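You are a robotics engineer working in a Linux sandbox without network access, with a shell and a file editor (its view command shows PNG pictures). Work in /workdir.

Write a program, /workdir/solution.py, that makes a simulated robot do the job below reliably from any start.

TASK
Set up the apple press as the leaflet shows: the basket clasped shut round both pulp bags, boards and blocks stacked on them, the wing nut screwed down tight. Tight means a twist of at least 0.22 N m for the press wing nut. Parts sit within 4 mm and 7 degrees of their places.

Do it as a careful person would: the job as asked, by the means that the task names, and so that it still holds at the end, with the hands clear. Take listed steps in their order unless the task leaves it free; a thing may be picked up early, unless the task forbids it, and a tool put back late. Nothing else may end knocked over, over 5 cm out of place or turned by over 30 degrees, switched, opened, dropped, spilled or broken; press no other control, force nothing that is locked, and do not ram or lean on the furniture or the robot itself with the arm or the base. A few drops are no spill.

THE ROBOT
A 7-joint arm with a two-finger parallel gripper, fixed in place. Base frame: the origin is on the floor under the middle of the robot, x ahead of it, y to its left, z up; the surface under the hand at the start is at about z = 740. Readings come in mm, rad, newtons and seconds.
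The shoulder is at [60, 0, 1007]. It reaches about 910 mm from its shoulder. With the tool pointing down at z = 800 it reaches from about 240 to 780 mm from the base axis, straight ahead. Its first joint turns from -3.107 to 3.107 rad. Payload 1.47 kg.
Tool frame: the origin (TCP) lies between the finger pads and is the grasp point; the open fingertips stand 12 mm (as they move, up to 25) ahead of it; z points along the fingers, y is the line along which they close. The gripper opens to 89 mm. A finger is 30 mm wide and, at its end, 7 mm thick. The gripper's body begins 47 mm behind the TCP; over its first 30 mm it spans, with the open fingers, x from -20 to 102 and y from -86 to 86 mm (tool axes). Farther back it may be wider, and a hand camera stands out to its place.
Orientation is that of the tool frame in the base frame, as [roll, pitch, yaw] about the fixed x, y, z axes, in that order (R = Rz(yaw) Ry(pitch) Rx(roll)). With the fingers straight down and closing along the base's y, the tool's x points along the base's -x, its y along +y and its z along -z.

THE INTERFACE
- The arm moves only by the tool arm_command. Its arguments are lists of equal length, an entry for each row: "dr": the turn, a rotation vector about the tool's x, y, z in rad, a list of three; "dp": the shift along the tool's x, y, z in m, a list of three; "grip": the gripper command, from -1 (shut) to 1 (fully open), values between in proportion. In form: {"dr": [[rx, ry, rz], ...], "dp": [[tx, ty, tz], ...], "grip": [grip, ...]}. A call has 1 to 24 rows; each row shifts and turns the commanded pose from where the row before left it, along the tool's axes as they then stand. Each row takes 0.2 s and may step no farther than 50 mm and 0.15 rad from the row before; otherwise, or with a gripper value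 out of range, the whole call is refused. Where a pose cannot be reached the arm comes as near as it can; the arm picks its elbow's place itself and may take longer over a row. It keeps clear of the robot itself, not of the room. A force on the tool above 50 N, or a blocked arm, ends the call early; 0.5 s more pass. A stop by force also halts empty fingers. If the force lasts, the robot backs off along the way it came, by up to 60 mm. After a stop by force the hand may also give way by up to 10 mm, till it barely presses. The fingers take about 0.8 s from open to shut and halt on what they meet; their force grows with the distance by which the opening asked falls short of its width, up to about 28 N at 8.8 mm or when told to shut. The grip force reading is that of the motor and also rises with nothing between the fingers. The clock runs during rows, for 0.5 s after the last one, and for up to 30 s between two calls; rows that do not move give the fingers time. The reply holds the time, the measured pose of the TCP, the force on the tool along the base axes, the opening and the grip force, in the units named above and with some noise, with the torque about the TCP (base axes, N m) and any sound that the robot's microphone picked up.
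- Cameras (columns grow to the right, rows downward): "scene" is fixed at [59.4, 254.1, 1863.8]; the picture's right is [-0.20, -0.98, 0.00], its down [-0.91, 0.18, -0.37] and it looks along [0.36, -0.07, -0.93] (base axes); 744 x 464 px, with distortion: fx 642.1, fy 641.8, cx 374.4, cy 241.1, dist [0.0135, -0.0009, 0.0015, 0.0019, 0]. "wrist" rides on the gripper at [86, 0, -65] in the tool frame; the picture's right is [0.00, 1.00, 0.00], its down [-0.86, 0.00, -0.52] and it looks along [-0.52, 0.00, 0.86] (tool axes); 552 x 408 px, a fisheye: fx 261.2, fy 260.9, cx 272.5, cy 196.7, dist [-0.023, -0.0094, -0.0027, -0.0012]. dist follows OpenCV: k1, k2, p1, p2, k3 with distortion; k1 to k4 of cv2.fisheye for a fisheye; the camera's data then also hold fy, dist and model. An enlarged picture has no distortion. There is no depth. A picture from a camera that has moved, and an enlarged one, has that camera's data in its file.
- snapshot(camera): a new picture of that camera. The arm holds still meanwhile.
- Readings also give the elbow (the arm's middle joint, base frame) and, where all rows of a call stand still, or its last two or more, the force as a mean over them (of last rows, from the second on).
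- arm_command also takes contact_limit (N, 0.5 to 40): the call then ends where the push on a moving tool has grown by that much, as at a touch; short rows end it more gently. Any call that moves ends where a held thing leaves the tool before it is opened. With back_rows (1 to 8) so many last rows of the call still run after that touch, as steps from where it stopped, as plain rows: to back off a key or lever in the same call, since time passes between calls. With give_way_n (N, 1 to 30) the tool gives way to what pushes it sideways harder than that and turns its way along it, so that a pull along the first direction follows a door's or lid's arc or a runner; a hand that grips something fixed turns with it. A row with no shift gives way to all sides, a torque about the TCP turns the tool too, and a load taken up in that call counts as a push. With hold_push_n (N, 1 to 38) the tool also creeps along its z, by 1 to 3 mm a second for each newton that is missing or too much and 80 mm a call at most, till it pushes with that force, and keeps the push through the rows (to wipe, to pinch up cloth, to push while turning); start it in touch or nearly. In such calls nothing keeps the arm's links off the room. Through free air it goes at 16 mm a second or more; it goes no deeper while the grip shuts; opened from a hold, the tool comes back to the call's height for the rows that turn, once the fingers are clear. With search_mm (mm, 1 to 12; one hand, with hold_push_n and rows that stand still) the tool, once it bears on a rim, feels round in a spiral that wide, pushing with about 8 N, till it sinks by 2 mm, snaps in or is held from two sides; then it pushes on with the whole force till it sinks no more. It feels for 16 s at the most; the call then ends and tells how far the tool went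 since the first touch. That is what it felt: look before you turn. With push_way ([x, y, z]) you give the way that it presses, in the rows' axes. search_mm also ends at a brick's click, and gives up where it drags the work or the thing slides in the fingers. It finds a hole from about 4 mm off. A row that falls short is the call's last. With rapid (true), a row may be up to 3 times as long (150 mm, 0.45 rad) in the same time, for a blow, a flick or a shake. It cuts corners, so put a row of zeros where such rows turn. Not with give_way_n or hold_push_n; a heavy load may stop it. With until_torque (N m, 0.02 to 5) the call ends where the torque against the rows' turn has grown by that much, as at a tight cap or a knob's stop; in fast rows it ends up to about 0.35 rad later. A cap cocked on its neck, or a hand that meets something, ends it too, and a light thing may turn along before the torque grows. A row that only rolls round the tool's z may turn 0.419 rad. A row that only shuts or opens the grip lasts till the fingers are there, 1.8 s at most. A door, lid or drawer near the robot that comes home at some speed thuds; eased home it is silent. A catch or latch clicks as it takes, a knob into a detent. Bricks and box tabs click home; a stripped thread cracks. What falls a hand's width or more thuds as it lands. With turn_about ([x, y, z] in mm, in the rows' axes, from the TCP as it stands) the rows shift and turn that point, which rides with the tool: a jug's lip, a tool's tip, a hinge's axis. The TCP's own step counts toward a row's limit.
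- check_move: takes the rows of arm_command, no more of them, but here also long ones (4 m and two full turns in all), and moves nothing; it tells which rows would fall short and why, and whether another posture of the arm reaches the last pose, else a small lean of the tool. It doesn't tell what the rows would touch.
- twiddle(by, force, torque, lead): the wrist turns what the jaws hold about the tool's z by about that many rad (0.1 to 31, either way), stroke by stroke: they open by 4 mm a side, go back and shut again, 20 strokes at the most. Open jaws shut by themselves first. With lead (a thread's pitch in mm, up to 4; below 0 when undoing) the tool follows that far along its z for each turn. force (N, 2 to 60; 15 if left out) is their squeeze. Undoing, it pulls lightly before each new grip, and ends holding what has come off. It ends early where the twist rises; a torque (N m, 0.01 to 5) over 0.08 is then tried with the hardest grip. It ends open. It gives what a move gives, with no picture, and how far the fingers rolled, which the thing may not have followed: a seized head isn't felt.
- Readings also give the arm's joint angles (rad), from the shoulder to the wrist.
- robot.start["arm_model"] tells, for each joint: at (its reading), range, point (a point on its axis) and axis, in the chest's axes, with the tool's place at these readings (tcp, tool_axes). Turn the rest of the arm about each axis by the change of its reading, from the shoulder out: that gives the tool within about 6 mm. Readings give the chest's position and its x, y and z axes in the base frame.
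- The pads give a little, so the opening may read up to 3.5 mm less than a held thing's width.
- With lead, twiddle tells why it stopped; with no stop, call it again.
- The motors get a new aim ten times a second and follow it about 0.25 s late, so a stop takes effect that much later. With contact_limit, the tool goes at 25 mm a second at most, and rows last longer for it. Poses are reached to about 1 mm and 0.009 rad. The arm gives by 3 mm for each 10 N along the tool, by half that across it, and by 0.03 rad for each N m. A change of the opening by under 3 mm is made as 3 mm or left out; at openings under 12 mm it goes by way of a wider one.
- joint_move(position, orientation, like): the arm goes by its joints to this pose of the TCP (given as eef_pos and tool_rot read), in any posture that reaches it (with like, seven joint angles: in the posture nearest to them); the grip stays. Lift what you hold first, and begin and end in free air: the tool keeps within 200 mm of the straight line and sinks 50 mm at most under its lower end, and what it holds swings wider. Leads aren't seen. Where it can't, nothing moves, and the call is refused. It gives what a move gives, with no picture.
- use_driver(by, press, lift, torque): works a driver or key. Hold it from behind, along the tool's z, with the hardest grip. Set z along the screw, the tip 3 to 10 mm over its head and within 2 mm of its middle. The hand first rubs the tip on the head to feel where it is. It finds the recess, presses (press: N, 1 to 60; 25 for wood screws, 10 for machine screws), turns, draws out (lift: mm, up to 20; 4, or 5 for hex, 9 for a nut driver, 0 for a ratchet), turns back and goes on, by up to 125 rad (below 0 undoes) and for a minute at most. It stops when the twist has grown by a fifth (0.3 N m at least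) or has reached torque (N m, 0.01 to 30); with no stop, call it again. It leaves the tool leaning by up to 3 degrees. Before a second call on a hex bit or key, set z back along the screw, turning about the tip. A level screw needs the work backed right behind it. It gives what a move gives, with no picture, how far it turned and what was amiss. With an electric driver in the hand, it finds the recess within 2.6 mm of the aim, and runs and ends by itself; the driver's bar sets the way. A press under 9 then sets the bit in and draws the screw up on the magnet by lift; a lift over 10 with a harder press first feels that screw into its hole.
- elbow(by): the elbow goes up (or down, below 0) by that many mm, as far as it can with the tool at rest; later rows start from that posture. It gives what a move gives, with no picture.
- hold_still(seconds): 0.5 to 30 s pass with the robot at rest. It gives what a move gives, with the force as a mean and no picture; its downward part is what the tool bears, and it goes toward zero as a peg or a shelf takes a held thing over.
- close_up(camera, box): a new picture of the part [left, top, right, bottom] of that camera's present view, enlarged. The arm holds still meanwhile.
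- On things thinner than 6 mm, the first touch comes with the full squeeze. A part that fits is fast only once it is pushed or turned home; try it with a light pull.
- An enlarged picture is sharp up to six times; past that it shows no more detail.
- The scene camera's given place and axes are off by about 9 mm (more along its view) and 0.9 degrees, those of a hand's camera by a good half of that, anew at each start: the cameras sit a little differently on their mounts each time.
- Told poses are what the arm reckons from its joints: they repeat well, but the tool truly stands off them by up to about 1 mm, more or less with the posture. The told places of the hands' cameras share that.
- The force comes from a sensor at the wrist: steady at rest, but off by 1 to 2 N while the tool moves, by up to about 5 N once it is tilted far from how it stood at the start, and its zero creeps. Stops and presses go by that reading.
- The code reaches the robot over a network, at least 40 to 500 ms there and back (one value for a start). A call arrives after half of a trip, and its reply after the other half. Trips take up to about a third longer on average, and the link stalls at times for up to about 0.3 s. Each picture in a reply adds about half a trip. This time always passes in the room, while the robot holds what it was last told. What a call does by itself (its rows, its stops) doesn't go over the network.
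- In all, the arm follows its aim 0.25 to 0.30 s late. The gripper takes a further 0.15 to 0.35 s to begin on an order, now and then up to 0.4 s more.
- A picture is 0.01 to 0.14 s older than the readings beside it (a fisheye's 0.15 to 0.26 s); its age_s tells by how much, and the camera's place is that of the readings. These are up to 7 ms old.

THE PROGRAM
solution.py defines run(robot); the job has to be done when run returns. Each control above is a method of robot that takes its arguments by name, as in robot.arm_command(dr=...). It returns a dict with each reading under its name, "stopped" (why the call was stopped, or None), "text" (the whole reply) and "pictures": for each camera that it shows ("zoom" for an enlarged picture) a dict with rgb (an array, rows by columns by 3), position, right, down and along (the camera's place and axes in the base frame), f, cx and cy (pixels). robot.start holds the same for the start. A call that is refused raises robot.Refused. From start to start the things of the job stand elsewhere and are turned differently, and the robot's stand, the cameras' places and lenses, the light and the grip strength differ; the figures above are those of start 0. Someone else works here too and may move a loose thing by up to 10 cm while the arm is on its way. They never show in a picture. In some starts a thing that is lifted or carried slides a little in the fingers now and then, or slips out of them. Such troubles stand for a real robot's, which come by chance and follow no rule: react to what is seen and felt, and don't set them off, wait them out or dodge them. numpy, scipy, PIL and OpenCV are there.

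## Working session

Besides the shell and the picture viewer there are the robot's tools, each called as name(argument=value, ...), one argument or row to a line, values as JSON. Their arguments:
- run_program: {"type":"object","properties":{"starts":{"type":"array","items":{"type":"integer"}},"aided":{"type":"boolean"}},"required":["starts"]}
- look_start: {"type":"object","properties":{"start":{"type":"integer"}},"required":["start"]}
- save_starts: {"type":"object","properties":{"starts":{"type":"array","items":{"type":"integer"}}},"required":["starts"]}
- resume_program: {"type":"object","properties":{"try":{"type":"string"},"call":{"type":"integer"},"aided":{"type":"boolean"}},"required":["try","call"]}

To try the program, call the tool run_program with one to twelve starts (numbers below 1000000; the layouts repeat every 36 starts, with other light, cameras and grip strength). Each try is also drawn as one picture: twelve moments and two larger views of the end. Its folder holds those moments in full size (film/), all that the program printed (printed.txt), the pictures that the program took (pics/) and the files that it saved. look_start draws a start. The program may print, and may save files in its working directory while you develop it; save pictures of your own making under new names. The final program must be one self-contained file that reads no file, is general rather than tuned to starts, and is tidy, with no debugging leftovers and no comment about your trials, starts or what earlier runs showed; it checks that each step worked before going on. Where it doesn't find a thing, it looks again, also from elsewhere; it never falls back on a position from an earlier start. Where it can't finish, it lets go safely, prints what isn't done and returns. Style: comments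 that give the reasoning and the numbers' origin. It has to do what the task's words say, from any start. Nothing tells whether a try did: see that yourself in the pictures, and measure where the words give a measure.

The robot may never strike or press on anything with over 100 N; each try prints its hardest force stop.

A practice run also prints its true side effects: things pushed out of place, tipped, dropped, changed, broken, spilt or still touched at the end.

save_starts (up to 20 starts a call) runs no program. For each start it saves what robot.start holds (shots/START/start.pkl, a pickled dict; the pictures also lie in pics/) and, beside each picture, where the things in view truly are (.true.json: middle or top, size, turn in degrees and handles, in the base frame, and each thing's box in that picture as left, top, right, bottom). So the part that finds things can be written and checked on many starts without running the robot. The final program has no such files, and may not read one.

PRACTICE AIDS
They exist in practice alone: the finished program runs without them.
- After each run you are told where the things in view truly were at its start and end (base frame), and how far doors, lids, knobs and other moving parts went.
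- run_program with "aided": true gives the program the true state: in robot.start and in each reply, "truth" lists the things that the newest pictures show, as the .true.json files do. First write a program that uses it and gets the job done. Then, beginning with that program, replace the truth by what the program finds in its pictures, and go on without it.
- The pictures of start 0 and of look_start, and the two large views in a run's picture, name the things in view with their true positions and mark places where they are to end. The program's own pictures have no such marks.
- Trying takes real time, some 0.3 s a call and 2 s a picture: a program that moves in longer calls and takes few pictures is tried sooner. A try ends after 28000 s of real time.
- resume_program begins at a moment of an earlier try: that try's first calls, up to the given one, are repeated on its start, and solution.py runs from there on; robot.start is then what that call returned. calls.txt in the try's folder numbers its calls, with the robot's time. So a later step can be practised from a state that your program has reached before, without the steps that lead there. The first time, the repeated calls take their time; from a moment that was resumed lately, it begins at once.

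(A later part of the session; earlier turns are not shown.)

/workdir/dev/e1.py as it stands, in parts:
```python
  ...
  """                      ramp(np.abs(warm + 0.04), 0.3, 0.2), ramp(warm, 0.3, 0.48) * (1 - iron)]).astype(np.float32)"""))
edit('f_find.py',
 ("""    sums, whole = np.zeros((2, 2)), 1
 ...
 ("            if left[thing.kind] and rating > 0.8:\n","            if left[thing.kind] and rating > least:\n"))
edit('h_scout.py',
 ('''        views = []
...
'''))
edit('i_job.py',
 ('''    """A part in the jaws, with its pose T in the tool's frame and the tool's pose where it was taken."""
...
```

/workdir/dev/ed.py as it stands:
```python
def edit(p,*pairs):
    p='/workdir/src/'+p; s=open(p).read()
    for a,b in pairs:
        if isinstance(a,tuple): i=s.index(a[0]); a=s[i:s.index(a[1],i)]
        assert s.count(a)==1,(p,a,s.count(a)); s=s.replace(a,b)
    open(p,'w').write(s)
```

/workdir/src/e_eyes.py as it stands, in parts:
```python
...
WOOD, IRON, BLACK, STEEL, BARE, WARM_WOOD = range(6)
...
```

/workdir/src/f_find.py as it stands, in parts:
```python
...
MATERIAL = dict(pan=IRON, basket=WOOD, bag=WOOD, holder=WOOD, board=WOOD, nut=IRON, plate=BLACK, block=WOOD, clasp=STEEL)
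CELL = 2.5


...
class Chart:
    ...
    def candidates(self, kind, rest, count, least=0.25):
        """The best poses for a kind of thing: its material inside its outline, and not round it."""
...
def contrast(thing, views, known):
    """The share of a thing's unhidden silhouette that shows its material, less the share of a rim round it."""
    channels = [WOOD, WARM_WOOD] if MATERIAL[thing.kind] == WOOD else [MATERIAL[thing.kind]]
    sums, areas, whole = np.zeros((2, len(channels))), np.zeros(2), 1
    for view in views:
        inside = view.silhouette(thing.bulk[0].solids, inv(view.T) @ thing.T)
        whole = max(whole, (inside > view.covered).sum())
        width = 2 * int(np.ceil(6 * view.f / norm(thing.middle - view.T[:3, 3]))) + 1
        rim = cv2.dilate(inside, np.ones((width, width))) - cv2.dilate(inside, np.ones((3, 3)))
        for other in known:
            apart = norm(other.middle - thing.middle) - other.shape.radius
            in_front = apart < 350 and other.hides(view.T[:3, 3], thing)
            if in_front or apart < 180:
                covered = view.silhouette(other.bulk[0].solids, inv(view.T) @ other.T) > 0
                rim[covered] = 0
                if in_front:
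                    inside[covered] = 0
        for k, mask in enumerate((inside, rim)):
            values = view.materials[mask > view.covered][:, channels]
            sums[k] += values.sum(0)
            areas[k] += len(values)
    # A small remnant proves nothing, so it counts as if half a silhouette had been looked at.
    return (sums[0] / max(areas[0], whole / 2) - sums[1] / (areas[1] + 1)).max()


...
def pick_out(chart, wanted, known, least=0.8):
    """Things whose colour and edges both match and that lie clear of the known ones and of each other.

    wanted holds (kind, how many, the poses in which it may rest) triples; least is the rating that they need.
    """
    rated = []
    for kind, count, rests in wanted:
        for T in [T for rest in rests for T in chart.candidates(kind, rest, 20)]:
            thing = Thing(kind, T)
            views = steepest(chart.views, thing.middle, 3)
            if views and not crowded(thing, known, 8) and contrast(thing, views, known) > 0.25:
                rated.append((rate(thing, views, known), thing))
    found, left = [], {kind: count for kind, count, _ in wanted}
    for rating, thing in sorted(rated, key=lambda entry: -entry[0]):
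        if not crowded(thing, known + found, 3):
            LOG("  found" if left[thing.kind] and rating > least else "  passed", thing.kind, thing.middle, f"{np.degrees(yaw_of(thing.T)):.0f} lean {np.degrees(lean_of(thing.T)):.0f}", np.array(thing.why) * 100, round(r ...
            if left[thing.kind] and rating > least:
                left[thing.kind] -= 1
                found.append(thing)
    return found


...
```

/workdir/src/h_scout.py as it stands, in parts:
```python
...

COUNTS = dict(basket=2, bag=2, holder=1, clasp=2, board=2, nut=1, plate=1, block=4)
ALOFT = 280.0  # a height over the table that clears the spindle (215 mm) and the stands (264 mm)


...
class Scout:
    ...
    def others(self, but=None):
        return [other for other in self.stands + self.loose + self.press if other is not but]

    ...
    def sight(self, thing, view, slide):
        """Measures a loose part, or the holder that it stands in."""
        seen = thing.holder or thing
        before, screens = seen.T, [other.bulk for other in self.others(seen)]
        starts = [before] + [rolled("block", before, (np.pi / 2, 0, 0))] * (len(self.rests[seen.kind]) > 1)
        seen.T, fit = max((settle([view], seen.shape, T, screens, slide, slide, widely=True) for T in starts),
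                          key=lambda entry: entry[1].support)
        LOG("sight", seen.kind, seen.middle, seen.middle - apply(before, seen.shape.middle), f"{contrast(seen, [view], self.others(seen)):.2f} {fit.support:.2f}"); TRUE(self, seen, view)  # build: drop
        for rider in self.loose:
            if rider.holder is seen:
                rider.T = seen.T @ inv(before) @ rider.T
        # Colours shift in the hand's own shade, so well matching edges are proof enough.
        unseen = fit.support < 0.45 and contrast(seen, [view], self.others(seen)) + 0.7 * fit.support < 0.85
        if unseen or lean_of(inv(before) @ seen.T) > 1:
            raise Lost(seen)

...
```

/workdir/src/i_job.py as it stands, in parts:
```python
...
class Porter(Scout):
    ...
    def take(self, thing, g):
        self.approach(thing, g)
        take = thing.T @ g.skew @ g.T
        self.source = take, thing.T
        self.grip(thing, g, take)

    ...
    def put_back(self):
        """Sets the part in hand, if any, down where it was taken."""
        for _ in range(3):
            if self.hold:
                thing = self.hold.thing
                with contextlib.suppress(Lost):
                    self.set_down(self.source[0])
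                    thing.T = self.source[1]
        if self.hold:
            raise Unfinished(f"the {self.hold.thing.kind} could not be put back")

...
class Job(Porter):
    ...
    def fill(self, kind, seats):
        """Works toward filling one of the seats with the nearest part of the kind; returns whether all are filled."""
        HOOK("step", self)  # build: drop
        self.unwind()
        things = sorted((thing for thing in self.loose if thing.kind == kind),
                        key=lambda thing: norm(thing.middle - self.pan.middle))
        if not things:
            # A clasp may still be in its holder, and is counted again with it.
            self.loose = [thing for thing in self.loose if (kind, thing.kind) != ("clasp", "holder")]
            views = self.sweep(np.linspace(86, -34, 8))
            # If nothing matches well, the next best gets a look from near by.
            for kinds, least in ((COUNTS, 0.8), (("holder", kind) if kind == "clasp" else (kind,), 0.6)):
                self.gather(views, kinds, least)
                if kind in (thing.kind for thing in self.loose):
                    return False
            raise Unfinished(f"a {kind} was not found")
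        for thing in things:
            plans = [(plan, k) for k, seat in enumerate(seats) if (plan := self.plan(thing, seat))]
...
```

View /workdir/tmp/a.png

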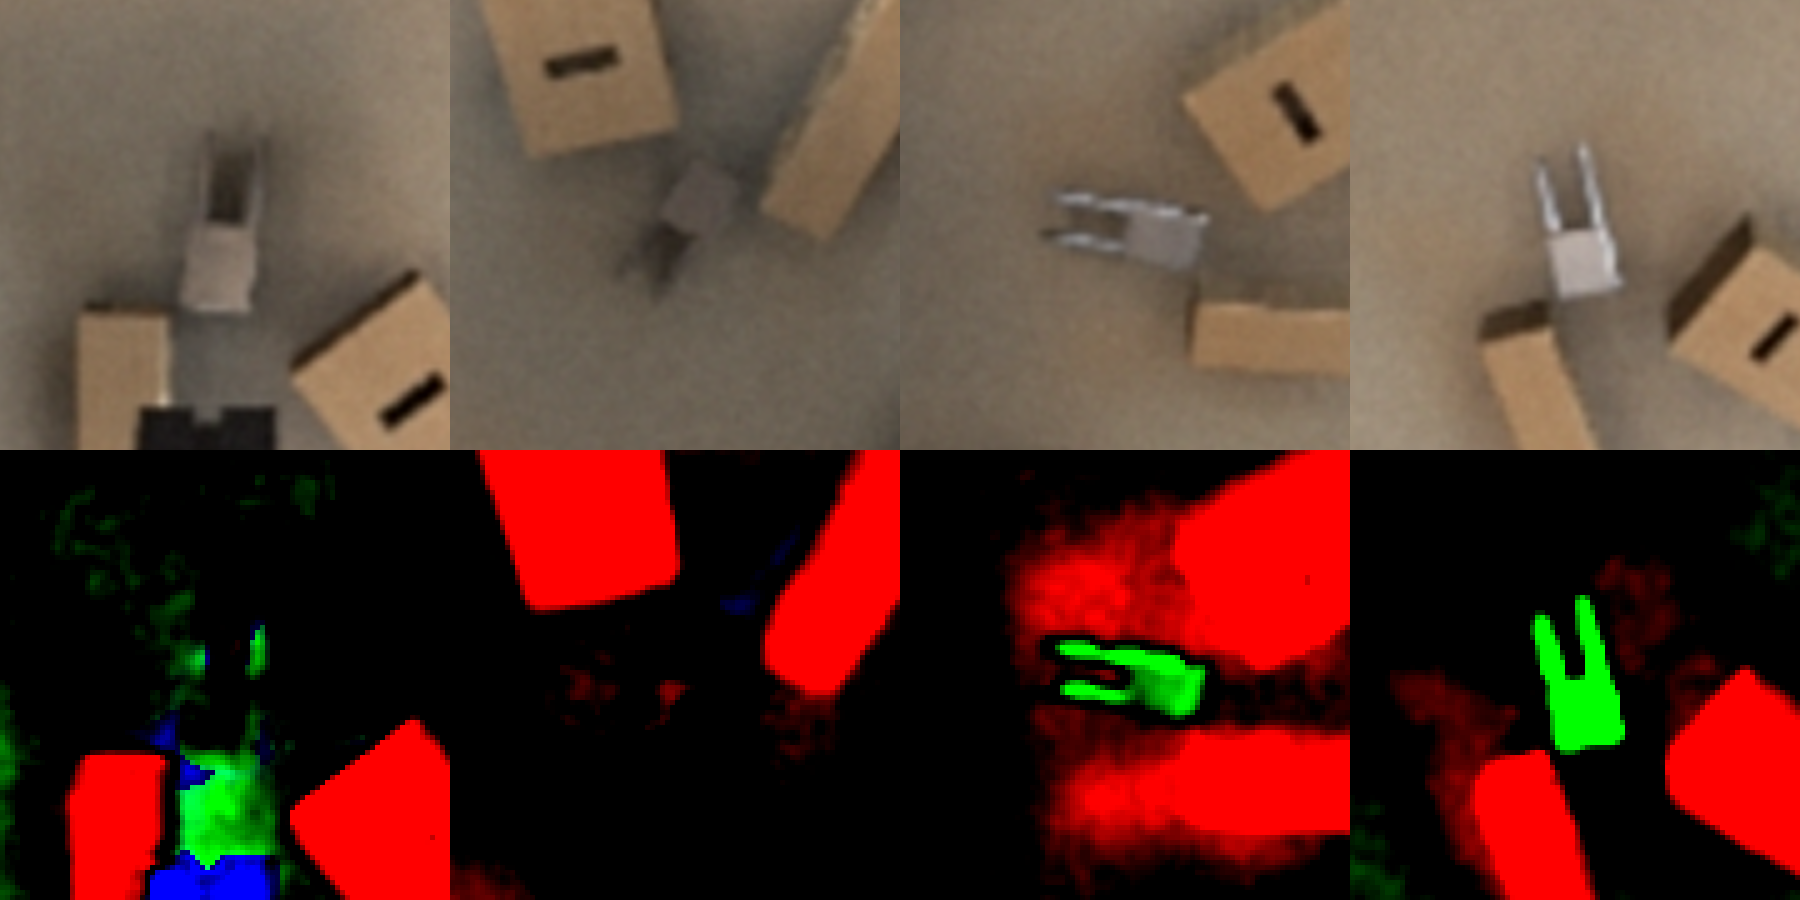

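```bash
cd /workdir/dev && python - <<'E'
from ed import edit
edit('f_find.py',
 ("""    channels = [WOOD, WARM_WOOD] if""","""    if MATERIAL[thing.kind] == STEEL and len(views) > 1:
        # Steel mirrors what is above it, and so stands out in some views only.
        return max(contrast(thing, [view], known) for view in views)
    channels = [WOOD, WARM_WOOD] if"""),
 ("chart.candidates(kind, rest, 20)]","chart.candidates(kind, rest, 12 + 8 * COUNTS.get(kind, 1))]"),
 ("CELL = 2.5\n","COUNTS = dict(basket=2, bag=2, holder=1, clasp=2, board=2, nut=1, plate=1, block=4)\nCELL = 2.5\n"))
edit('h_scout.py',
 ("COUNTS = dict(basket=2, bag=2, holder=1, clasp=2, board=2, nut=1, plate=1, block=4)\n",""),
 ("""        # Colours shift in the hand's own shade, so well matching edges are proof enough.
        unseen = fit.support < 0.45 and contrast(seen, [view], self.others(seen)) + 0.7 * fit.support < 0.85
""","""        # Colours shift in the hand's own shade, most of all that of steel, so well matching edges are proof enough.
        unseen = (fit.support < (0.25 if seen.kind == "clasp" else 0.45)
                  and contrast(seen, [view], self.others(seen)) + 0.7 * fit.support < 0.85)
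"""))
edit('i_job.py',
 ("self.source = take, thing.T\n","self.source = take, thing.T, thing.holder\n"),
 ("thing.T = self.source[1]\n","thing.T, thing.holder = self.source[1:]\n"),
 ("""            # A clasp may still be in its holder, and is counted again with it.
            self.loose = [thing for thing in self.loose if (kind, thing.kind) != ("clasp", "holder")]
""",""))
E
echo "042_start44 184" > resume.txt; grep -n 'known\["clasp"\]' ../src/h_scout.py
```

```text
177:        known["clasp"] += 2 * (not known["holder"])
```

resume_program(
  try="042_start44",
  call=184,
  aided=true,
)

```text
start 44: the program ran to its end; ended at 1725 s after 473 calls; force stops 0; side effects: none; picture: runs/044_start44/film.png
truly, at the start (base frame, mm): press pan middle [551.0, 100.0, 847.0], turned -90.0 degrees; basket half middle [318.0, 104.0, 787.0], turned 160.0 degrees; steel clasp middle [570.0, -312.0, 769.0], turned -83.0 degrees; apple pulp bag middle [425.0, 658.0, 784.0], turned 10.0 degrees; half-moon board middle [413.0, 256.0, 747.0], turned -155.0 degrees; basket half middle [629.0, 345.0, 787.0], turned -95.0 degrees; steel clasp middle [576.0, -361.0, 769.0], turned -83.0 degrees; apple pulp bag middle [562.0, 589.0, 784.0], turned -21.0 degrees; half-moon board middle [402.0, 488.0, 747.0], turned 166.0 degrees; press block middle [508.0, -43.0, 750.0], turned -26.0 degrees; press block middle [495.0, -285.0, 750.0], turned 58.0 degrees; press block middle [609.0, -108.0, 750.0], turned -32.0 degrees; press block middle [470.0, -138.0, 750.0], turned 68.0 degrees; thrust plate middle [381.0, -74.0, 748.0], turned -69.0 degrees; press wing nut middle [416.0, -359.0, 752.0], turned 92.0 degrees; clasp holder middle [573.0, -335.0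, 752.0], turned -83.0 degrees
truly, at the end (base frame, mm): press pan middle [551.0, 100.0, 847.0], turned -90.0 degrees; basket half middle [592.0, 99.0, 829.0], turned -90.0 degrees; steel clasp middle [559.0, 171.0, 863.0], turned -92.0 degrees; apple pulp bag middle [589.0, 99.0, 826.0], turned -95.0 degrees; half-moon board middle [591.0, 99.0, 877.0], turned -90.0 degrees; basket half middle [527.0, 99.0, 829.0], turned 90.0 degrees; steel clasp middle [560.0, 27.0, 863.0], turned -90.0 degrees; apple pulp bag middle [529.0, 98.0, 826.0], turned 94.0 degrees; half-moon board middle [527.0, 100.0, 877.0], turned 89.0 degrees; press block middle [561.0, 122.0, 894.0], turned -1.0 degrees; press block middle [539.0, 99.0, 914.0], turned -92.0 degrees; press block middle [559.0, 78.0, 894.0], turned -1.0 degrees; press block middle [581.0, 99.0, 914.0], turned 87.0 degrees; thrust plate middle [560.0, 99.0, 932.0], turned -163.0 degrees; press wing nut middle [560.0, 100.0, 952.0], turned -91.0 degrees
FINAL half(1,1,0,0d) clasp(-1,1,0,-2d) bag(1,-1,0,-5d) board(1,0,0,0d) half(-1,2,0,0d) clasp(1,0,0,0d) bag(-2,1,0,4d) board(0,2,0,-1d) block(1,-1,0,-1d) block(-1,0,0,-2d) block(1,-1,0,-1d) block(1,0,0,-3d) plate(1,0,0,0d) nut(0,0,0,0d)
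```

```bash
cd /workdir && : > dev/resume.txt; python dev/ev.py 044_start44; grep -A1 "lowered\|seated\|nudge" runs/044_start44/log.txt | grep -v "^--\|gap" | cut -c1-120 | sed -n 1,44p
```

```text
044_start44 
FETCH drag sight c0.09 s0.42 sight c0.49 s0.64 |clasp sight c0.08 s0.48 H(-1,4,1d s0.58) H(-2,4,1d s0.56) h (0,1,0,0d s0.6) 
|bag hh (-3,-1,1,-5d s0.6) 
FETCH bag |bag hh (0,-2,1,4d s0.6) nudge-bag (0,-1,0,4d s0.6) (-2,0,0,0d s0.5) (0,0,0,0d s0.6) (0,1,0,-6d s0.6) nudge-clasp (1,0,-2,0d s0.5) (-1,-1,-1,-5d s0.4) nudge-clasp (-1,-1,3,0d s0.5) |board hh (1,-1,0,0d s0.6) |board hh (0,0,0,-1d s0.7) (0,0,0,0d s0.6) (-1,-1,-1,-1d s0.4) 
|block hh (0,1,0,0d s0.8) |block hh (-1,0,0,0d s0.8) |block hh (0,0,0,0d s0.6) |block hh (1,0,-2,0d s0.7) 
|plate hh (0,0,-1,0d s0.7) |nut SLIP nut LOST nut |nut hh sssssssssss 0.11 0.1 0.14 0.13 0.14 0.13 0.16 0.22 0.17 0.19 0.23 0.11 0.24 0.14 0.11 0.1 0.08 0.17 0.31 0.12 0.41 0.38 (0,1,-1,1d s0.7)
  lowered [-0.9  1.2  0. ] drop 0.0 True
  seated [ 0.   0.8  0.3  2.2 -0.1  0.4] 0.55 n1218
    #12 err clasp [ 1.1 -0.8 -0.1] y-0.5 lean 2.3/0 pan [ 0.2 -0.6  0. ] y0.1 lean 0.0/0
  lowered [-0.2 -2.5  0.7] drop 25.3 False
  seated [-3.4 -1.1  0.7 -0.1 -0.2 -5.3] 0.62 n526
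    #20 err bag [-0.9 -1.4  0.8] y-0.3 lean 0.3/0 pan [ 1.2 -1.3  0.1] y0.0 lean 0.0/0
  lowered [-0.1  0.1 -1.4] drop 23.2 False
  seated [-0.2 -2.3  0.6  0.3  1.1  4. ] 0.57 n489
    #34 err bag [0.7 0.  0.2] y-0.1 lean 1.1/0 pan [ 0.3 -0.8 -0.3] y-0.1 lean 0.0/0
  nudge bag [-0.1  1.6  0. ] [-30.  32.] 0
  seated [-0.5 -1.4 -0.   0.1  0.2  4. ] 0.56 n408
    #36 err bag [ 1.7 -0.2  0.1] y-0.0 lean 0.2/0 pan [ 1.5 -0.8  0.2] y0.0 lean 0.0/0
  seated [-1.7 -0.5  0.  -0.1  0.4  0.4] 0.54 n966
    #38 err basket [ 0.1 -0.1 -0.1] y0.4 lean 0.4/0 pan [ 1.5 -0.6 -0.2] y-0.0 lean 0.0/0
  seated [-0.1  0.3 -0.4  0.1  0.4  0.3] 0.60 n982
    #40 err basket [ 0.9 -0.2 -0.5] y0.2 lean 0.4/0 pan [ 1.3 -0.5 -0.1] y-0.1 lean 0.0/0
  seated [-0.4  1.2  0.1  1.8 -0.3 -6.1] 0.55 n532
    #42 err clasp [ 0.9  0.3 -0.7] y-0.2 lean 1.9/0 pan [ 1.3 -0.8 -0.3] y-0.0 lean 0.0/0
  nudge clasp [ 0.  -1.4 -0. ] [83.8 23.8] 20
  seated [ 1.4 -0.2 -1.5  1.4 -0.3  0.4] 0.53 n570
    #44 err clasp [ 0.5 -1.1 -2.3] y0.4 lean 1.5/0 pan [ 0.1 -1.  -0.4] y-0.0 lean 0.0/0
  seated [-0.7 -1.3 -1.   1.7  0.1 -5.3] 0.43 n417
    #46 err clasp [ 0.6 -1.  -1.6] y-0.3 lean 1.7/0 pan [ 0.3 -0.7 -0.2] y-0.0 lean 0.0/0
  nudge clasp [ 0.4 -0.1 -0. ] [-95.3  13.3] 20
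  seated [-1.1 -0.6  3.2 -1.2  0.6 -0.5] 0.45 n837
    #48 err clasp [ 0.8 -1.7  3. ] y-0.3 lean 1.3/0 pan [ 1.2 -1.2  0.3] y0.2 lean 0.0/0
  lowered [1.  0.9 1.9] drop 0 True
  seated [ 1.2 -0.7  0.4  0.8  0.5 -0. ] 0.55 n645
    #56 err board [ 0.5 -0.9  0. ] y-0.6 lean 1.0/0 pan [ 0.3 -0.6 -0.3] y-0.0 lean 0.0/0
  lowered [-0.8 -0.9  2.2] drop 0 True
  seated [-0.5 -0.5 -0.2 -1.   2.2 -1.3] 0.66 n664
    #64 err board [ 0.3 -0.6 -0.6] y0.1 lean 2.4/0 pan [ 0.3 -0.5 -0.4] y0.0 lean 0.0/0
  seated [ 0.3 -0.3  0.3  1.8  0.2  0.2] 0.59 n651
    #66 err clasp [ 0.7 -0.  -0.5] y0.2 lean 1.8/0 pan [ 0.3 -0.7 -0.3] y0.0 lean 0.0/0
  seated [-0.7 -1.1 -1.2  1.7 -0.3 -1.2] 0.42 n403
    #68 err clasp [ 0.7 -0.6 -1.8] y-0.2 lean 1.7/0 pan [ 0.3 -0.5 -0.2] y0.0 lean 0.0/0
  lowered [0.3 0.8 0.2] drop 0.0 True
  seated [ 0.2  0.8  0.2  0.1 -0.9 -0.3] 0.76 n667
    #76 err block [ 0.4 -0.8 -0.5] y-0.3 lean 0.9/0 pan [ 1.2 -0.6 -0.2] y0.0 lean 0.0/0
  lowered [-0.6 -0.3  0.1] drop 0.0 True
  seated [-1.3 -0.5 -0.4  0.4 -0.2 -0.3] 0.78 n682
    #84 err block [-0.  -0.1 -0.8] y-0.3 lean 0.4/0 pan [ 1.3 -0.6  0.1] y0.0 lean 0.0/0
  lowered [ 0.1  0.1 -1.4] drop 0.0 True
  seated [ 0.1  0.4 -0.4 -0.8 -0.8 -0.2] 0.61 n661
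```

```bash
cd /workdir && cat dev/fin.py | head -40; grep -h FINAL runs/03[3-9]*/printed.txt runs/04*/printed.txt | tr ' ' '\n' | grep "^bag" | grep -v "([0-9-]\{3,\}" | awk -F, '{print $4}' | sort -n | uniq -c | tr '\n' ' '; echo; for r in runs/03[3-9]* runs/04*; do grep -B1 "err bag.* pan " $r/log.txt 2>/dev/null | grep seated | awk '{gsub(/[\[\]]/," "); print $7}'; done | sort -n | tr '\n' ' '
```

```text
# final errors from the text that run_program prints (pasted on stdin)
import sys,re,numpy as np
def final(things):
    pan=[t for t in things if t[0]=='press pan'][0]; a=np.radians(pan[2]); R=np.array([[np.cos(a),-np.sin(a)],[np.sin(a),np.cos(a)]]); o=np.array(pan[1][:2])+R@(0,9); out=[]
    N={'basket half':[(0,31,89,0)],'steel clasp':[(72,0,123,0)],'apple pulp bag':[(0,30,86,0)],'half-moon board':[(0,30.5,137,0)],'press block':[(21,0,154,90),(0,21,174,0)],'thrust plate':[(0,0,192,None)],'press wing nut':[(0,0,212,None)]}
    for n,c,y in things:
        if n in N:
            p=np.r_[R.T@(np.array(c[:2])-o),c[2]-740]; d,w=min(((s*p[:2]-q[:2],p[2]-q[2]),q[3]) if 0 else (np.r_[s*p[:2]-q[:2],p[2]-q[2]].tolist(),q[3]) for q in N[n] for s in(1,-1)) if 0 else min(((np.r_[s*p[:2]-q[:2],p[2]-q[2]],q[3]) for q in N[n] for s in(1,-1)),key=lambda e:np.linalg.norm(e[0]))
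            t=0 if w is None else (y-pan[2]-w+90)%180-90; out.append(f"{n.split()[-1]}({d[0]:.0f},{d[1]:.0f},{d[2]:.0f},{t:.0f}d)"+('!!' if np.linalg.norm(d)>4 or abs(t)>7 else ''))
    return ' '.join(out).replace('-0','0')
      2 -5d)       2 -4d)       3 -3d)       7 -2d)      11 -1d)      10 0d)      15 1d)       1 1d)!!       2 2d)       3 3d)       1 4d)       2 5d) 
-5.3 -4.5 -4.4 -4.4 -3.9 -3.2 -3.2 -3.1 -2.6 -2.6 -2.3 -2.3 -2.3 -2.3 -2.2 -2.1 -2. -1.9 -1.8 -1.7 -1.7 -1.7 -1.5 -1.5 -1.4 -1.4 -1.3 -1.1 -1. -1. -1. -0.9 -0.8 -0.8 -0.7 -0.7 -0.6 -0.6 -0.5 -0.5 -0.5 -0.5 -0.4 -0.4 -0.3 -0.2 -0.2 -0.2 -0.2 -0.1 -0. 0. 0.1 0.1 0.1 0.1 0.2 0.2 0.2 0.3 0.5 0.6 0.6 0.6 0.6 0.6 0.6 0.7 0.8 0.8 0.9 0.9 0.9 1. 1. 1.2 1.3 1.3 1.4 1.4 1.4 1.6 1.6 2. 2. 2.1 2.2 2.3 2.5 2.5 2.5 2.7 2.8 4. 4. 
```

run_program(
  starts=[54,37,75,38,42,43,46,47,48,49],
  aided=true,
)

```text
start 54: the program ran to its end; ended at 1538 s after 578 calls; force stops 0; side effects: none; picture: runs/045_start54/film.png
truly, at the start (base frame, mm): press pan middle [533.0, 140.0, 847.0], turned 167.0 degrees; basket half middle [465.0, 414.0, 787.0], turned -78.0 degrees; steel clasp middle [617.0, -164.0, 769.0], turned -112.0 degrees; apple pulp bag middle [613.0, 571.0, 784.0], turned -85.0 degrees; half-moon board middle [331.0, 307.0, 747.0], turned 61.0 degrees; basket half middle [595.0, 383.0, 787.0], turned -84.0 degrees; steel clasp middle [598.0, -211.0, 769.0], turned -112.0 degrees; apple pulp bag middle [512.0, 568.0, 784.0], turned -43.0 degrees; half-moon board middle [386.0, 587.0, 747.0], turned -65.0 degrees; press block middle [317.0, 26.0, 750.0], turned 104.0 degrees; press block middle [360.0, -91.0, 750.0], turned -131.0 degrees; press block middle [579.0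, -60.0, 750.0], turned -147.0 degrees; press block middle [548.0, -348.0, 750.0], turned 81.0 degrees; thrust plate middle [472.0, -47.0, 748.0], turned 20.0 degrees; press wing nut middle [439.0, -184.0, 752.0], turned -13.0 degrees; clasp holder middle [608.0, -186.0, 752.0], turned -112.0 degrees
truly, at the end (base frame, mm): press pan middle [533.0, 140.0, 847.0], turned 167.0 degrees; basket half middle [537.0, 163.0, 829.0], turned -13.0 degrees; steel clasp middle [461.0, 148.0, 863.0], turned -13.0 degrees; apple pulp bag middle [537.0, 160.0, 826.0], turned -13.0 degrees; half-moon board middle [538.0, 163.0, 877.0], turned -13.0 degrees; basket half middle [523.0, 100.0, 829.0], turned 167.0 degrees; steel clasp middle [600.0, 116.0, 863.0], turned 167.0 degrees; apple pulp bag middle [525.0, 103.0, 826.0], turned 166.0 degrees; half-moon board middle [524.0, 102.0, 877.0], turned 167.0 degrees; press block middle [511.0, 135.0, 894.0], turned -103.0 degrees; press block middle [537.0, 151.0, 914.0], turned 167.0 degrees; press block middle [551.0, 128.0, 894.0], turned -103.0 degrees; press block middle [528.0, 111.0, 914.0], turned -13.0 degrees; thrust plate middle [531.0, 132.0, 932.0], turned 5.0 degrees; press wing nut middle [531.0, 131.0, 952.0], turned 111.0 degrees
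FINAL half(-1,1,0,0d) clasp(0,-1,0,0d) bag(-1,-1,0,0d) board(0,2,0,0d) half(1,1,0,0d) clasp(-1,1,0,0d) bag(-1,-1,0,-1d) board(0,0,0,0d) block(-1,1,0,0d) block(1,0,0,0d) block(-1,1,0,0d) block(-2,-1,0,0d) plate(0,-1,0,0d) nut(0,0,0,0d)

start 37: the program ran to its end; ended at 1577 s after 652 calls; force stops 0; side effects: none; picture: runs/045_start37/film.png
truly, at the start (base frame, mm): press pan middle [390.0, 531.0, 847.0], turned -45.0 degrees; basket half middle [189.0, 625.0, 787.0], turned -29.0 degrees; steel clasp middle [615.0, 281.0, 769.0], turned -27.0 degrees; apple pulp bag middle [173.0, 824.0, 784.0], turned 51.0 degrees; half-moon board middle [257.0, 367.0, 747.0], turned -38.0 degrees; basket half middle [248.0, 716.0, 787.0], turned -40.0 degrees; steel clasp middle [660.0, 258.0, 769.0], turned -27.0 degrees; apple pulp bag middle [31.0, 661.0, 784.0], turned 58.0 degrees; half-moon board middle [85.0, 540.0, 747.0], turned 154.0 degrees; press block middle [591.0, 168.0, 750.0], turned -126.0 degrees; press block middle [546.0, 327.0, 750.0], turned -117.0 degrees; press block middle [339.0, 391.0, 750.0], turned -45.0 degrees; press block middle [731.0, 154.0, 750.0], turned 122.0 degrees; thrust plate middle [538.0, 441.0, 748.0], turned 121.0 degrees; press wing nut middle [412.0, 245.0, 752.0], turned 99.0 degrees
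truly, at the end (base frame, mm): press pan middle [390.0, 531.0, 847.0], turned -45.0 degrees; basket half middle [374.0, 515.0, 829.0], turned 135.0 degrees; steel clasp middle [446.0, 487.0, 863.0], turned 139.0 degrees; apple pulp bag middle [378.0, 516.0, 826.0], turned 133.0 degrees; half-moon board middle [374.0, 516.0, 877.0], turned 134.0 degrees; basket half middle [419.0, 561.0, 829.0], turned -46.0 degrees; steel clasp middle [347.0, 589.0, 863.0], turned 137.0 degrees; apple pulp bag middle [417.0, 561.0, 826.0], turned -45.0 degrees; half-moon board middle [419.0, 560.0, 877.0], turned -46.0 degrees; press block middle [413.0, 550.0, 914.0], turned 134.0 degrees; press block middle [383.0, 553.0, 894.0], turned -135.0 degrees; press block middle [413.0, 523.0, 894.0], turned -135.0 degrees; press block middle [382.0, 522.0, 914.0], turned 134.0 degrees; thrust plate middle [397.0, 538.0, 932.0], turned 73.0 degrees; press wing nut middle [396.0, 538.0, 952.0], turned -62.0 degrees
FINAL half(0,1,0,0d) clasp(-1,-1,0,4d) bag(-2,-2,0,-2d) board(1,0,0,-1d) half(-1,2,0,-1d) clasp(-1,-2,0,2d) bag(-2,1,0,0d) board(0,2,0,-1d) block(3,0,0,-1d) block(0,-2,0,0d) block(1,2,0,0d) block(-1,0,0,-1d) plate(0,1,0,0d) nut(-1,0,0,0d)

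start 75: the program ran to its end; ended at 1810 s after 661 calls; force stops 0; side effects: none; picture: runs/045_start75/film.png
truly, at the start (base frame, mm): press pan middle [542.0, 55.0, 847.0], turned -91.0 degrees; basket half middle [371.0, 253.0, 787.0], turned -95.0 degrees; steel clasp middle [531.0, -367.0, 769.0], turned -95.0 degrees; apple pulp bag middle [604.0, 465.0, 784.0], turned -132.0 degrees; half-moon board middle [324.0, 40.0, 747.0], turned -78.0 degrees; basket half middle [514.0, 284.0, 787.0], turned -70.0 degrees; steel clasp middle [526.0, -417.0, 769.0], turned -95.0 degrees; apple pulp bag middle [489.0, 476.0, 784.0], turned -96.0 degrees; half-moon board middle [348.0, 460.0, 747.0], turned 54.0 degrees; press block middle [591.0, -165.0, 750.0], turned -67.0 degrees; press block middle [399.0, -35.0, 750.0], turned -85.0 degrees; press block middle [335.0, -140.0, 750.0], turned -67.0 degrees; press block middle [378.0, -426.0, 750.0], turned 68.0 degrees; thrust plate middle [484.0, -157.0, 748.0], turned 161.0 degrees; press wing nut middle [365.0, -276.0, 752.0], turned -13.0 degrees
truly, at the end (base frame, mm): press pan middle [542.0, 55.0, 847.0], turned -91.0 degrees; basket half middle [519.0, 56.0, 829.0], turned 88.0 degrees; steel clasp middle [550.0, -17.0, 863.0], turned -91.0 degrees; apple pulp bag middle [521.0, 57.0, 826.0], turned 86.0 degrees; half-moon board middle [520.0, 56.0, 877.0], turned 89.0 degrees; basket half middle [584.0, 53.0, 829.0], turned -91.0 degrees; steel clasp middle [553.0, 127.0, 863.0], turned -92.0 degrees; half-moon board middle [584.0, 54.0, 877.0], turned -92.0 degrees; press block middle [553.0, 76.0, 894.0], turned -1.0 degrees; press block middle [553.0, 34.0,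 894.0], turned 178.0 degrees; press block middle [573.0, 54.0, 914.0], turned 87.0 degrees; press block middle [531.0, 56.0, 914.0], turned 88.0 degrees; thrust plate middle [552.0, 55.0, 932.0], turned 65.0 degrees; press wing nut middle [551.0, 55.0, 952.0], turned 80.0 degrees
FINAL half(1,1,0,-1d) clasp(0,0,0,0d) bag(2,0,0,-3d) board(1,1,0,0d) half(1,2,0,0d) clasp(0,-1,0,-1d) bag(1,1,0,-2d) board(0,3,0,-1d) block(0,-2,0,0d) block(0,2,0,-1d) block(0,1,0,-2d) block(1,-1,0,-1d) plate(0,1,0,0d) nut(0,0,0,0d)

start 38: the program ran to its end; ended at 1232 s after 453 calls; force stops 0; side effects: none; picture: runs/045_start38/film.png
truly, at the start (base frame, mm): press pan middle [551.0, 0.0, 847.0], turned -90.0 degrees; basket half middle [485.0, 190.0, 787.0], turned -89.0 degrees; steel clasp middle [585.0, -373.0, 769.0], turned -111.0 degrees; apple pulp bag middle [600.0, 387.0, 784.0], turned -112.0 degrees; half-moon board middle [384.0, 167.0, 747.0], turned 45.0 degrees; basket half middle [606.0, 198.0, 787.0], turned -57.0 degrees; steel clasp middle [567.0, -419.0, 769.0], turned -111.0 degrees; apple pulp bag middle [497.0, 415.0, 784.0], turned 79.0 degrees; half-moon board middle [366.0, 316.0, 747.0], turned -140.0 degrees; press block middle [387.0, 45.0, 750.0], turned 0.0 degrees; press block middle [459.0, -344.0, 750.0], turned -69.0 degrees; press block middle [364.0, -85.0, 750.0], turned 98.0 degrees; press block middle [575.0, -147.0, 750.0], turned -171.0 degrees; thrust plate middle [459.0, -227.0, 748.0], turned -131.0 degrees; press wing nut middle [389.0, -393.0, 752.0], turned -98.0 degrees; clasp holder middle [577.0, -395.0, 752.0], turned -111.0 degrees
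truly, at the end (base frame, mm): press pan middle [496.0, 14.0, 847.0], turned -94.0 degrees; basket half middle [474.0, 16.0, 829.0], turned 86.0 degrees; steel clasp middle [512.0, 85.0, 863.0], turned 86.0 degrees; apple pulp bag middle [476.0, 17.0, 826.0], turned 84.0 degrees; half-moon board middle [474.0, 16.0, 877.0], turned 86.0 degrees; basket half middle [538.0, 11.0, 829.0], turned -95.0 degrees; steel clasp middle [500.0, -58.0, 863.0], turned 85.0 degrees; apple pulp bag middle [537.0, 12.0, 826.0], turned -95.0 degrees; half-moon board middle [538.0, 12.0, 877.0], turned -96.0 degrees; press block middle [485.0, 16.0, 914.0], turned 85.0 degrees; press block middle [503.0, -8.0, 894.0], turned -4.0 degrees; press block middle [288.0, 35.0, 752.0], turned 80.0 degrees; press block middle [508.0, 34.0, 894.0], turned 175.0 degrees; thrust plate middle [459.0, -227.0, 748.0], turned -131.0 degrees; press wing nut middle [389.0, -393.0, 752.0], turned -98.0 degrees
Stopped, since no way to take a block was found.
FINAL half(0,0,0,0d) clasp(0,-2,0,0d) bag(2,-1,0,-2d) board(0,1,0,0d) half(0,2,0,-1d) clasp(0,0,0,-1d) bag(-1,2,0,-1d) board(-1,3,0,-2d) block(1,-1,0,-1d) block(0,0,0,0d) block(6,197,-162,-6d)!! block(0,-2,0,-1d) plate(243,-29,-184,0d)!! nut(413,-87,-200,0d)!!
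Not done: 1 x block not in place
Not done: 1 x plate not in place
Not done: 1 x nut not in place

start 42: the program ran to its end; ended at 1478 s after 621 calls; force stops 0; side effects: none; picture: runs/045_start42/film.png
truly, at the start (base frame, mm): press pan middle [477.0, 438.0, 847.0], turned -47.0 degrees; basket half middle [281.0, 516.0, 787.0], turned -54.0 degrees; steel clasp middle [686.0, 125.0, 769.0], turned -12.0 degrees; apple pulp bag middle [251.0, 708.0, 784.0], turned 57.0 degrees; half-moon board middle [171.0, 471.0, 747.0], turned -66.0 degrees; basket half middle [385.0, 622.0, 787.0], turned -23.0 degrees; steel clasp middle [735.0, 115.0, 769.0], turned -12.0 degrees; apple pulp bag middle [141.0, 648.0, 784.0], turned -54.0 degrees; half-moon board middle [20.0, 674.0, 747.0], turned 59.0 degrees; press block middle [570.0, 311.0, 750.0], turned -64.0 degrees; press block middle [652.0, 228.0, 750.0], turned 175.0 degrees; press block middle [520.0, 230.0, 750.0], turned 98.0 degrees; press block middle [788.0, 183.0, 750.0], turned -29.0 degrees; thrust plate middle [354.0, 302.0, 748.0], turned 35.0 degrees; press wing nut middle [597.0, 55.0, 752.0], turned 127.0 degrees; clasp holder middle [709.0, 120.0, 752.0], turned -12.0 degrees
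truly, at the end (base frame, mm): press pan middle [477.0, 438.0, 847.0], turned -47.0 degrees; basket half middle [460.0, 423.0, 829.0], turned 133.0 degrees; steel clasp middle [533.0, 392.0, 863.0], turned -49.0 degrees; apple pulp bag middle [463.0, 424.0, 826.0], turned 132.0 degrees; half-moon board middle [507.0, 467.0, 877.0], turned -46.0 degrees; basket half middle [507.0, 467.0, 829.0], turned -47.0 degrees; steel clasp middle [435.0, 497.0, 863.0], turned -46.0 degrees; apple pulp bag middle [505.0, 468.0, 826.0], turned -46.0 degrees; half-moon board middle [460.0, 423.0, 877.0], turned 132.0 degrees; press block middle [499.0, 430.0, 894.0], turned 43.0 degrees; press block middle [499.0, 458.0, 914.0], turned 133.0 degrees; press block middle [470.0, 460.0, 894.0], turned -137.0 degrees; press block middle [467.0, 431.0, 914.0], turned 133.0 degrees; thrust plate middle [483.0, 445.0, 932.0], turned -10.0 degrees; press wing nut middle [484.0, 444.0, 952.0], turned -40.0 degrees
FINAL half(1,1,0,0d) clasp(0,1,0,-2d) bag(-1,-1,0,-1d) board(-1,2,0,1d) half(-1,2,0,0d) clasp(0,-1,0,1d) bag(-3,2,0,1d) board(1,1,0,-1d) block(0,2,0,0d) block(0,0,0,0d) block(0,-1,0,0d) block(2,0,0,0d) plate(-1,0,0,0d) nut(0,0,0,0d)

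start 43: the program ran to its end; ended at 1466 s after 621 calls; force stops 0; side effects: none; picture: runs/045_start43/film.png
truly, at the start (base frame, mm): press pan middle [551.0, -50.0, 847.0], turned -90.0 degrees; basket half middle [407.0, 104.0, 787.0], turned 7.0 degrees; steel clasp middle [545.0, -467.0, 769.0], turned -56.0 degrees; apple pulp bag middle [619.0, 352.0, 784.0], turned -135.0 degrees; half-moon board middle [375.0, 250.0, 747.0], turned -69.0 degrees; basket half middle [605.0, 192.0, 787.0], turned 84.0 degrees; steel clasp middle [573.0, -508.0, 769.0], turned -56.0 degrees; apple pulp bag middle [509.0, 350.0, 784.0], turned -98.0 degrees; half-moon board middle [334.0, 394.0, 747.0], turned -113.0 degrees; press block middle [302.0, -1.0, 750.0], turned 51.0 degrees; press block middle [542.0, -247.0, 750.0], turned 77.0 degrees; press block middle [374.0, -57.0, 750.0], turned -91.0 degrees; press block middle [591.0, -357.0, 750.0], turned 55.0 degrees; thrust plate middle [364.0, -212.0, 748.0], turned 37.0 degrees; press wing nut middle [368.0, -387.0, 752.0], turned 35.0 degrees; leaflet middle [793.0, 182.0, 873.0], turned -90.0 degrees
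truly, at the end (base frame, mm): press pan middle [551.0, -50.0, 847.0], turned -90.0 degrees; basket half middle [528.0, -50.0, 829.0], turned 90.0 degrees; steel clasp middle [560.0, 22.0, 863.0], turned 90.0 degrees; half-moon board middle [528.0, -49.0, 877.0], turned 90.0 degrees; basket half middle [592.0, -50.0, 829.0], turned -90.0 degrees; steel clasp middle [560.0, -122.0, 863.0], turned 90.0 degrees; apple pulp bag middle [591.0, -49.0, 826.0], turned -91.0 degrees; half-moon board middle [590.0, -50.0, 877.0], turned -90.0 degrees; press block middle [538.0, -52.0, 914.0], turned 91.0 degrees; press block middle [561.0, -70.0, 894.0], turned -180.0 degrees; press block middle [561.0, -28.0, 894.0], turned 179.0 degrees; press block middle [580.0, -50.0, 914.0], turned 90.0 degrees; thrust plate middle [560.0, -50.0, 932.0], turned 127.0 degrees; press wing nut middle [560.0, -50.0, 952.0], turned 85.0 degrees
FINAL half(0,1,0,0d) clasp(0,0,0,0d) bag(0,1,0,-3d) board(1,2,0,0d) half(0,1,0,0d) clasp(0,0,0,0d) bag(-1,1,0,-1d) board(0,0,0,0d) block(-2,1,0,1d) block(-1,1,0,0d) block(1,-1,0,-1d) block(0,-1,0,0d) plate(0,0,0,0d) nut(0,0,0,0d)

start 46: the program ran to its end; ended at 1297 s after 544 calls; force stops 0; side effects: none; picture: runs/045_start46/film.png
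truly, at the start (base frame, mm): press pan middle [541.0, 76.0, 847.0], turned -90.0 degrees; basket half middle [463.0, 348.0, 787.0], turned -98.0 degrees; steel clasp middle [568.0, -297.0, 769.0], turned -128.0 degrees; apple pulp bag middle [605.0, 487.0, 784.0], turned 20.0 degrees; half-moon board middle [335.0, 367.0, 747.0], turned -9.0 degrees; basket half middle [593.0, 321.0, 787.0], turned -104.0 degrees; steel clasp middle [537.0, -337.0, 769.0], turned -128.0 degrees; apple pulp bag middle [502.0, 521.0, 784.0], turned -93.0 degrees; half-moon board middle [344.0, 486.0, 747.0], turned -47.0 degrees; press block middle [576.0, -68.0, 750.0], turned -3.0 degrees; press block middle [518.0, -125.0, 750.0], turned -178.0 degrees; press block middle [576.0, -192.0, 750.0], turned 40.0 degrees; press block middle [329.0, -198.0, 750.0], turned -77.0 degrees; thrust plate middle [359.0, 65.0, 748.0], turned -138.0 degrees; press wing nut middle [335.0, -355.0, 752.0], turned -114.0 degrees
truly, at the end (base frame, mm): press pan middle [541.0, 76.0, 847.0], turned -90.0 degrees; basket half middle [518.0, 77.0, 829.0], turned 90.0 degrees; steel clasp middle [551.0, 5.0, 863.0], turned 87.0 degrees; apple pulp bag middle [582.0, 77.0, 826.0], turned -88.0 degrees; half-moon board middle [581.0, 77.0, 877.0], turned -90.0 degrees; basket half middle [582.0, 77.0, 829.0], turned -90.0 degrees; steel clasp middle [550.0, 148.0, 863.0], turned -91.0 degrees; apple pulp bag middle [522.0, 79.0, 826.0], turned 91.0 degrees; half-moon board middle [520.0, 78.0, 877.0], turned 90.0 degrees; press block middle [550.0, 56.0, 894.0], turned 0.0 degrees; press block middle [550.0, 99.0, 894.0], turned -180.0 degrees; press block middle [572.0, 76.0, 914.0], turned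 -91.0 degrees; press block middle [529.0, 77.0, 914.0], turned -91.0 degrees; thrust plate middle [550.0, 76.0, 932.0], turned 129.0 degrees; press wing nut middle [550.0, 76.0, 952.0], turned -114.0 degrees
FINAL half(1,1,0,0d) clasp(-1,1,0,-3d) bag(-1,2,0,2d) board(-1,0,0,0d) half(-1,1,0,0d) clasp(0,0,0,-1d) bag(3,-2,0,1d) board(2,0,0,0d) block(-1,0,0,0d) block(2,0,0,0d) block(0,1,0,-1d) block(1,0,0,-1d) plate(0,0,0,0d) nut(0,0,0,0d)

start 47: the program ran to its end; ended at 1502 s after 618 calls; force stops 0; side effects: none; picture: runs/045_start47/film.png
truly, at the start (base frame, mm): press pan middle [374.0, 469.0, 847.0], turned -46.0 degrees; basket half middle [231.0, 351.0, 787.0], turned -64.0 degrees; steel clasp middle [601.0, 263.0, 769.0], turned -32.0 degrees; apple pulp bag middle [182.0, 574.0, 784.0], turned -54.0 degrees; half-moon board middle [97.0, 512.0, 747.0], turned -44.0 degrees; basket half middle [215.0, 712.0, 787.0], turned -54.0 degrees; steel clasp middle [643.0, 236.0, 769.0], turned -32.0 degrees; apple pulp bag middle [10.0, 792.0, 784.0], turned -34.0 degrees; half-moon board middle [-37.0, 664.0, 747.0], turned 1.0 degrees; press block middle [715.0, 251.0, 750.0], turned -56.0 degrees; press block middle [544.0, 179.0, 750.0], turned -98.0 degrees; press block middle [475.0, 75.0, 750.0], turned -40.0 degrees; press block middle [377.0, 184.0, 750.0], turned 164.0 degrees; thrust plate middle [419.0, 289.0, 748.0], turned -15.0 degrees; press wing nut middle [702.0, 58.0, 752.0], turned -162.0 degrees
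truly, at the end (base frame, mm): press pan middle [373.0, 469.0, 847.0], turned -46.0 degrees; basket half middle [403.0, 498.0, 829.0], turned -45.0 degrees; steel clasp middle [430.0, 425.0, 863.0], turned 131.0 degrees; apple pulp bag middle [361.0, 455.0, 826.0], turned 134.0 degrees; half-moon board middle [403.0, 496.0, 877.0], turned -46.0 degrees; basket half middle [357.0, 454.0, 829.0], turned 134.0 degrees; steel clasp middle [330.0, 528.0, 863.0], turned -47.0 degrees; apple pulp bag middle [402.0, 498.0, 826.0], turned -45.0 degrees; half-moon board middle [356.0, 455.0, 877.0], turned 134.0 degrees; press block middle [395.0, 490.0, 914.0], turned 133.0 degrees; press block middle [366.0, 491.0, 894.0], turned -137.0 degrees; press block middle [364.0, 462.0, 914.0], turned 133.0 degrees; press block middle [394.0, 461.0, 894.0], turned -136.0 degrees; thrust plate middle [380.0, 476.0, 932.0], turned -66.0 degrees; press wing nut middle [380.0, 476.0, 952.0], turned -51.0 degrees
FINAL half(0,2,0,1d) clasp(-1,1,0,-3d) bag(-2,-3,0,0d) board(1,1,0,0d) half(0,0,0,0d) clasp(0,-1,0,-1d) bag(-1,2,0,1d) board(2,0,0,0d) block(0,0,0,-1d) block(0,-1,0,-1d) block(1,-1,0,-1d) block(-1,1,0,0d) plate(0,1,0,0d) nut(0,1,0,0d)

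start 48: the program ran to its end; ended at 1732 s after 616 calls; force stops 0; side effects: none; picture: runs/045_start48/film.png
truly, at the start (base frame, mm): press pan middle [551.0, 50.0, 847.0], turned -90.0 degrees; basket half middle [459.0, 267.0, 787.0], turned -93.0 degrees; steel clasp middle [612.0, -266.0, 769.0], turned -87.0 degrees; apple pulp bag middle [439.0, 537.0, 784.0], turned 173.0 degrees; half-moon board middle [354.0, 248.0, 747.0], turned 72.0 degrees; basket half middle [582.0, 272.0, 787.0], turned -127.0 degrees; steel clasp middle [614.0, -316.0, 769.0], turned -87.0 degrees; apple pulp bag middle [532.0, 425.0, 784.0], turned 30.0 degrees; half-moon board middle [314.0, 388.0, 747.0], turned 76.0 degrees; press block middle [458.0, -146.0, 750.0], turned -8.0 degrees; press block middle [366.0, -2.0, 750.0], turned -102.0 degrees; press block middle [414.0, -274.0, 750.0], turned -87.0 degrees; press block middle [507.0, -233.0, 750.0], turned 162.0 degrees; thrust plate middle [381.0, 126.0, 748.0], turned 76.0 degrees; press wing nut middle [350.0, -273.0, 752.0], turned 91.0 degrees
truly, at the end (base frame, mm): press pan middle [570.0, 113.0, 847.0], turned -87.0 degrees; basket half middle [547.0, 112.0, 829.0], turned 93.0 degrees; steel clasp middle [575.0, 184.0, 863.0], turned -88.0 degrees; apple pulp bag middle [549.0, 111.0, 826.0], turned 97.0 degrees; half-moon board middle [611.0, 115.0, 877.0], turned -84.0 degrees; basket half middle [611.0, 115.0, 829.0], turned -86.0 degrees; steel clasp middle [583.0, 41.0, 863.0], turned 93.0 degrees; apple pulp bag middle [610.0, 114.0, 826.0], turned -85.0 degrees; half-moon board middle [548.0, 111.0, 877.0], turned 93.0 degrees; press block middle [578.0, 135.0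, 894.0], turned 3.0 degrees; press block middle [581.0, 93.0, 894.0], turned -176.0 degrees; press block middle [558.0, 114.0, 914.0], turned 93.0 degrees; press block middle [601.0, 115.0, 914.0], turned -87.0 degrees; thrust plate middle [580.0, 113.0, 932.0], turned -15.0 degrees; press wing nut middle [579.0, 113.0, 952.0], turned 105.0 degrees
FINAL half(0,1,0,0d) clasp(-1,0,0,-1d) bag(-1,0,0,4d) board(0,2,0,3d) half(0,1,0,1d) clasp(1,0,0,0d) bag(1,1,0,2d) board(-1,1,0,0d) block(1,0,0,0d) block(0,1,0,1d) block(2,0,0,0d) block(0,1,0,0d) plate(1,1,0,0d) nut(0,0,0,0d)

start 49: the program ran to its end; ended at 1453 s after 615 calls; force stops 0; side effects: none; picture: runs/045_start49/film.png
truly, at the start (base frame, mm): press pan middle [534.0, 51.0, 847.0], turned -87.0 degrees; basket half middle [391.0, 306.0, 787.0], turned 15.0 degrees; steel clasp middle [616.0, -342.0, 769.0], turned -99.0 degrees; apple pulp bag middle [586.0, 505.0, 784.0], turned 92.0 degrees; half-moon board middle [320.0, 125.0, 747.0], turned -107.0 degrees; basket half middle [601.0, 283.0, 787.0], turned -83.0 degrees; steel clasp middle [609.0, -391.0, 769.0], turned -99.0 degrees; apple pulp bag middle [413.0, 526.0, 784.0], turned 178.0 degrees; half-moon board middle [339.0, 440.0, 747.0], turned 165.0 degrees; press block middle [388.0, 113.0, 750.0], turned 95.0 degrees; press block middle [569.0, -137.0, 750.0], turned -100.0 degrees; press block middle [348.0, -218.0, 750.0], turned -22.0 degrees; press block middle [451.0, -315.0, 750.0], turned -165.0 degrees; thrust plate middle [485.0, -218.0, 748.0], turned -14.0 degrees; press wing nut middle [376.0, -124.0, 752.0], turned 175.0 degrees
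truly, at the end (base frame, mm): press pan middle [534.0, 51.0, 847.0], turned -87.0 degrees; basket half middle [512.0, 50.0, 829.0], turned 93.0 degrees; steel clasp middle [548.0, -20.0, 863.0], turned -86.0 degrees; half-moon board middle [575.0, 51.0, 877.0], turned -88.0 degrees; basket half middle [576.0, 53.0, 829.0], turned -87.0 degrees; steel clasp middle [541.0, 123.0, 863.0], turned -87.0 degrees; half-moon board middle [512.0, 50.0, 877.0], turned 92.0 degrees; press block middle [545.0, 31.0, 894.0], turned 2.0 degrees; press block middle [543.0, 73.0, 894.0], turned 3.0 degrees; press block middle [564.0, 54.0, 914.0], turned 91.0 degrees; press block middle [523.0, 51.0, 914.0], turned -89.0 degrees; thrust plate middle [543.0, 51.0, 932.0], turned -105.0 degrees; press wing nut middle [543.0, 52.0, 952.0], turned -117.0 degrees
FINAL half(0,0,0,0d) clasp(0,1,0,1d) bag(2,2,0,0d) board(2,1,0,-1d) half(0,2,0,0d) clasp(0,-2,0,0d) bag(2,-2,0,3d) board(0,1,0,-1d) block(0,1,0,-1d) block(0,-1,0,0d) block(-1,0,0,-2d) block(1,-1,0,-2d) plate(0,0,0,0d) nut(-1,0,0,0d)
```

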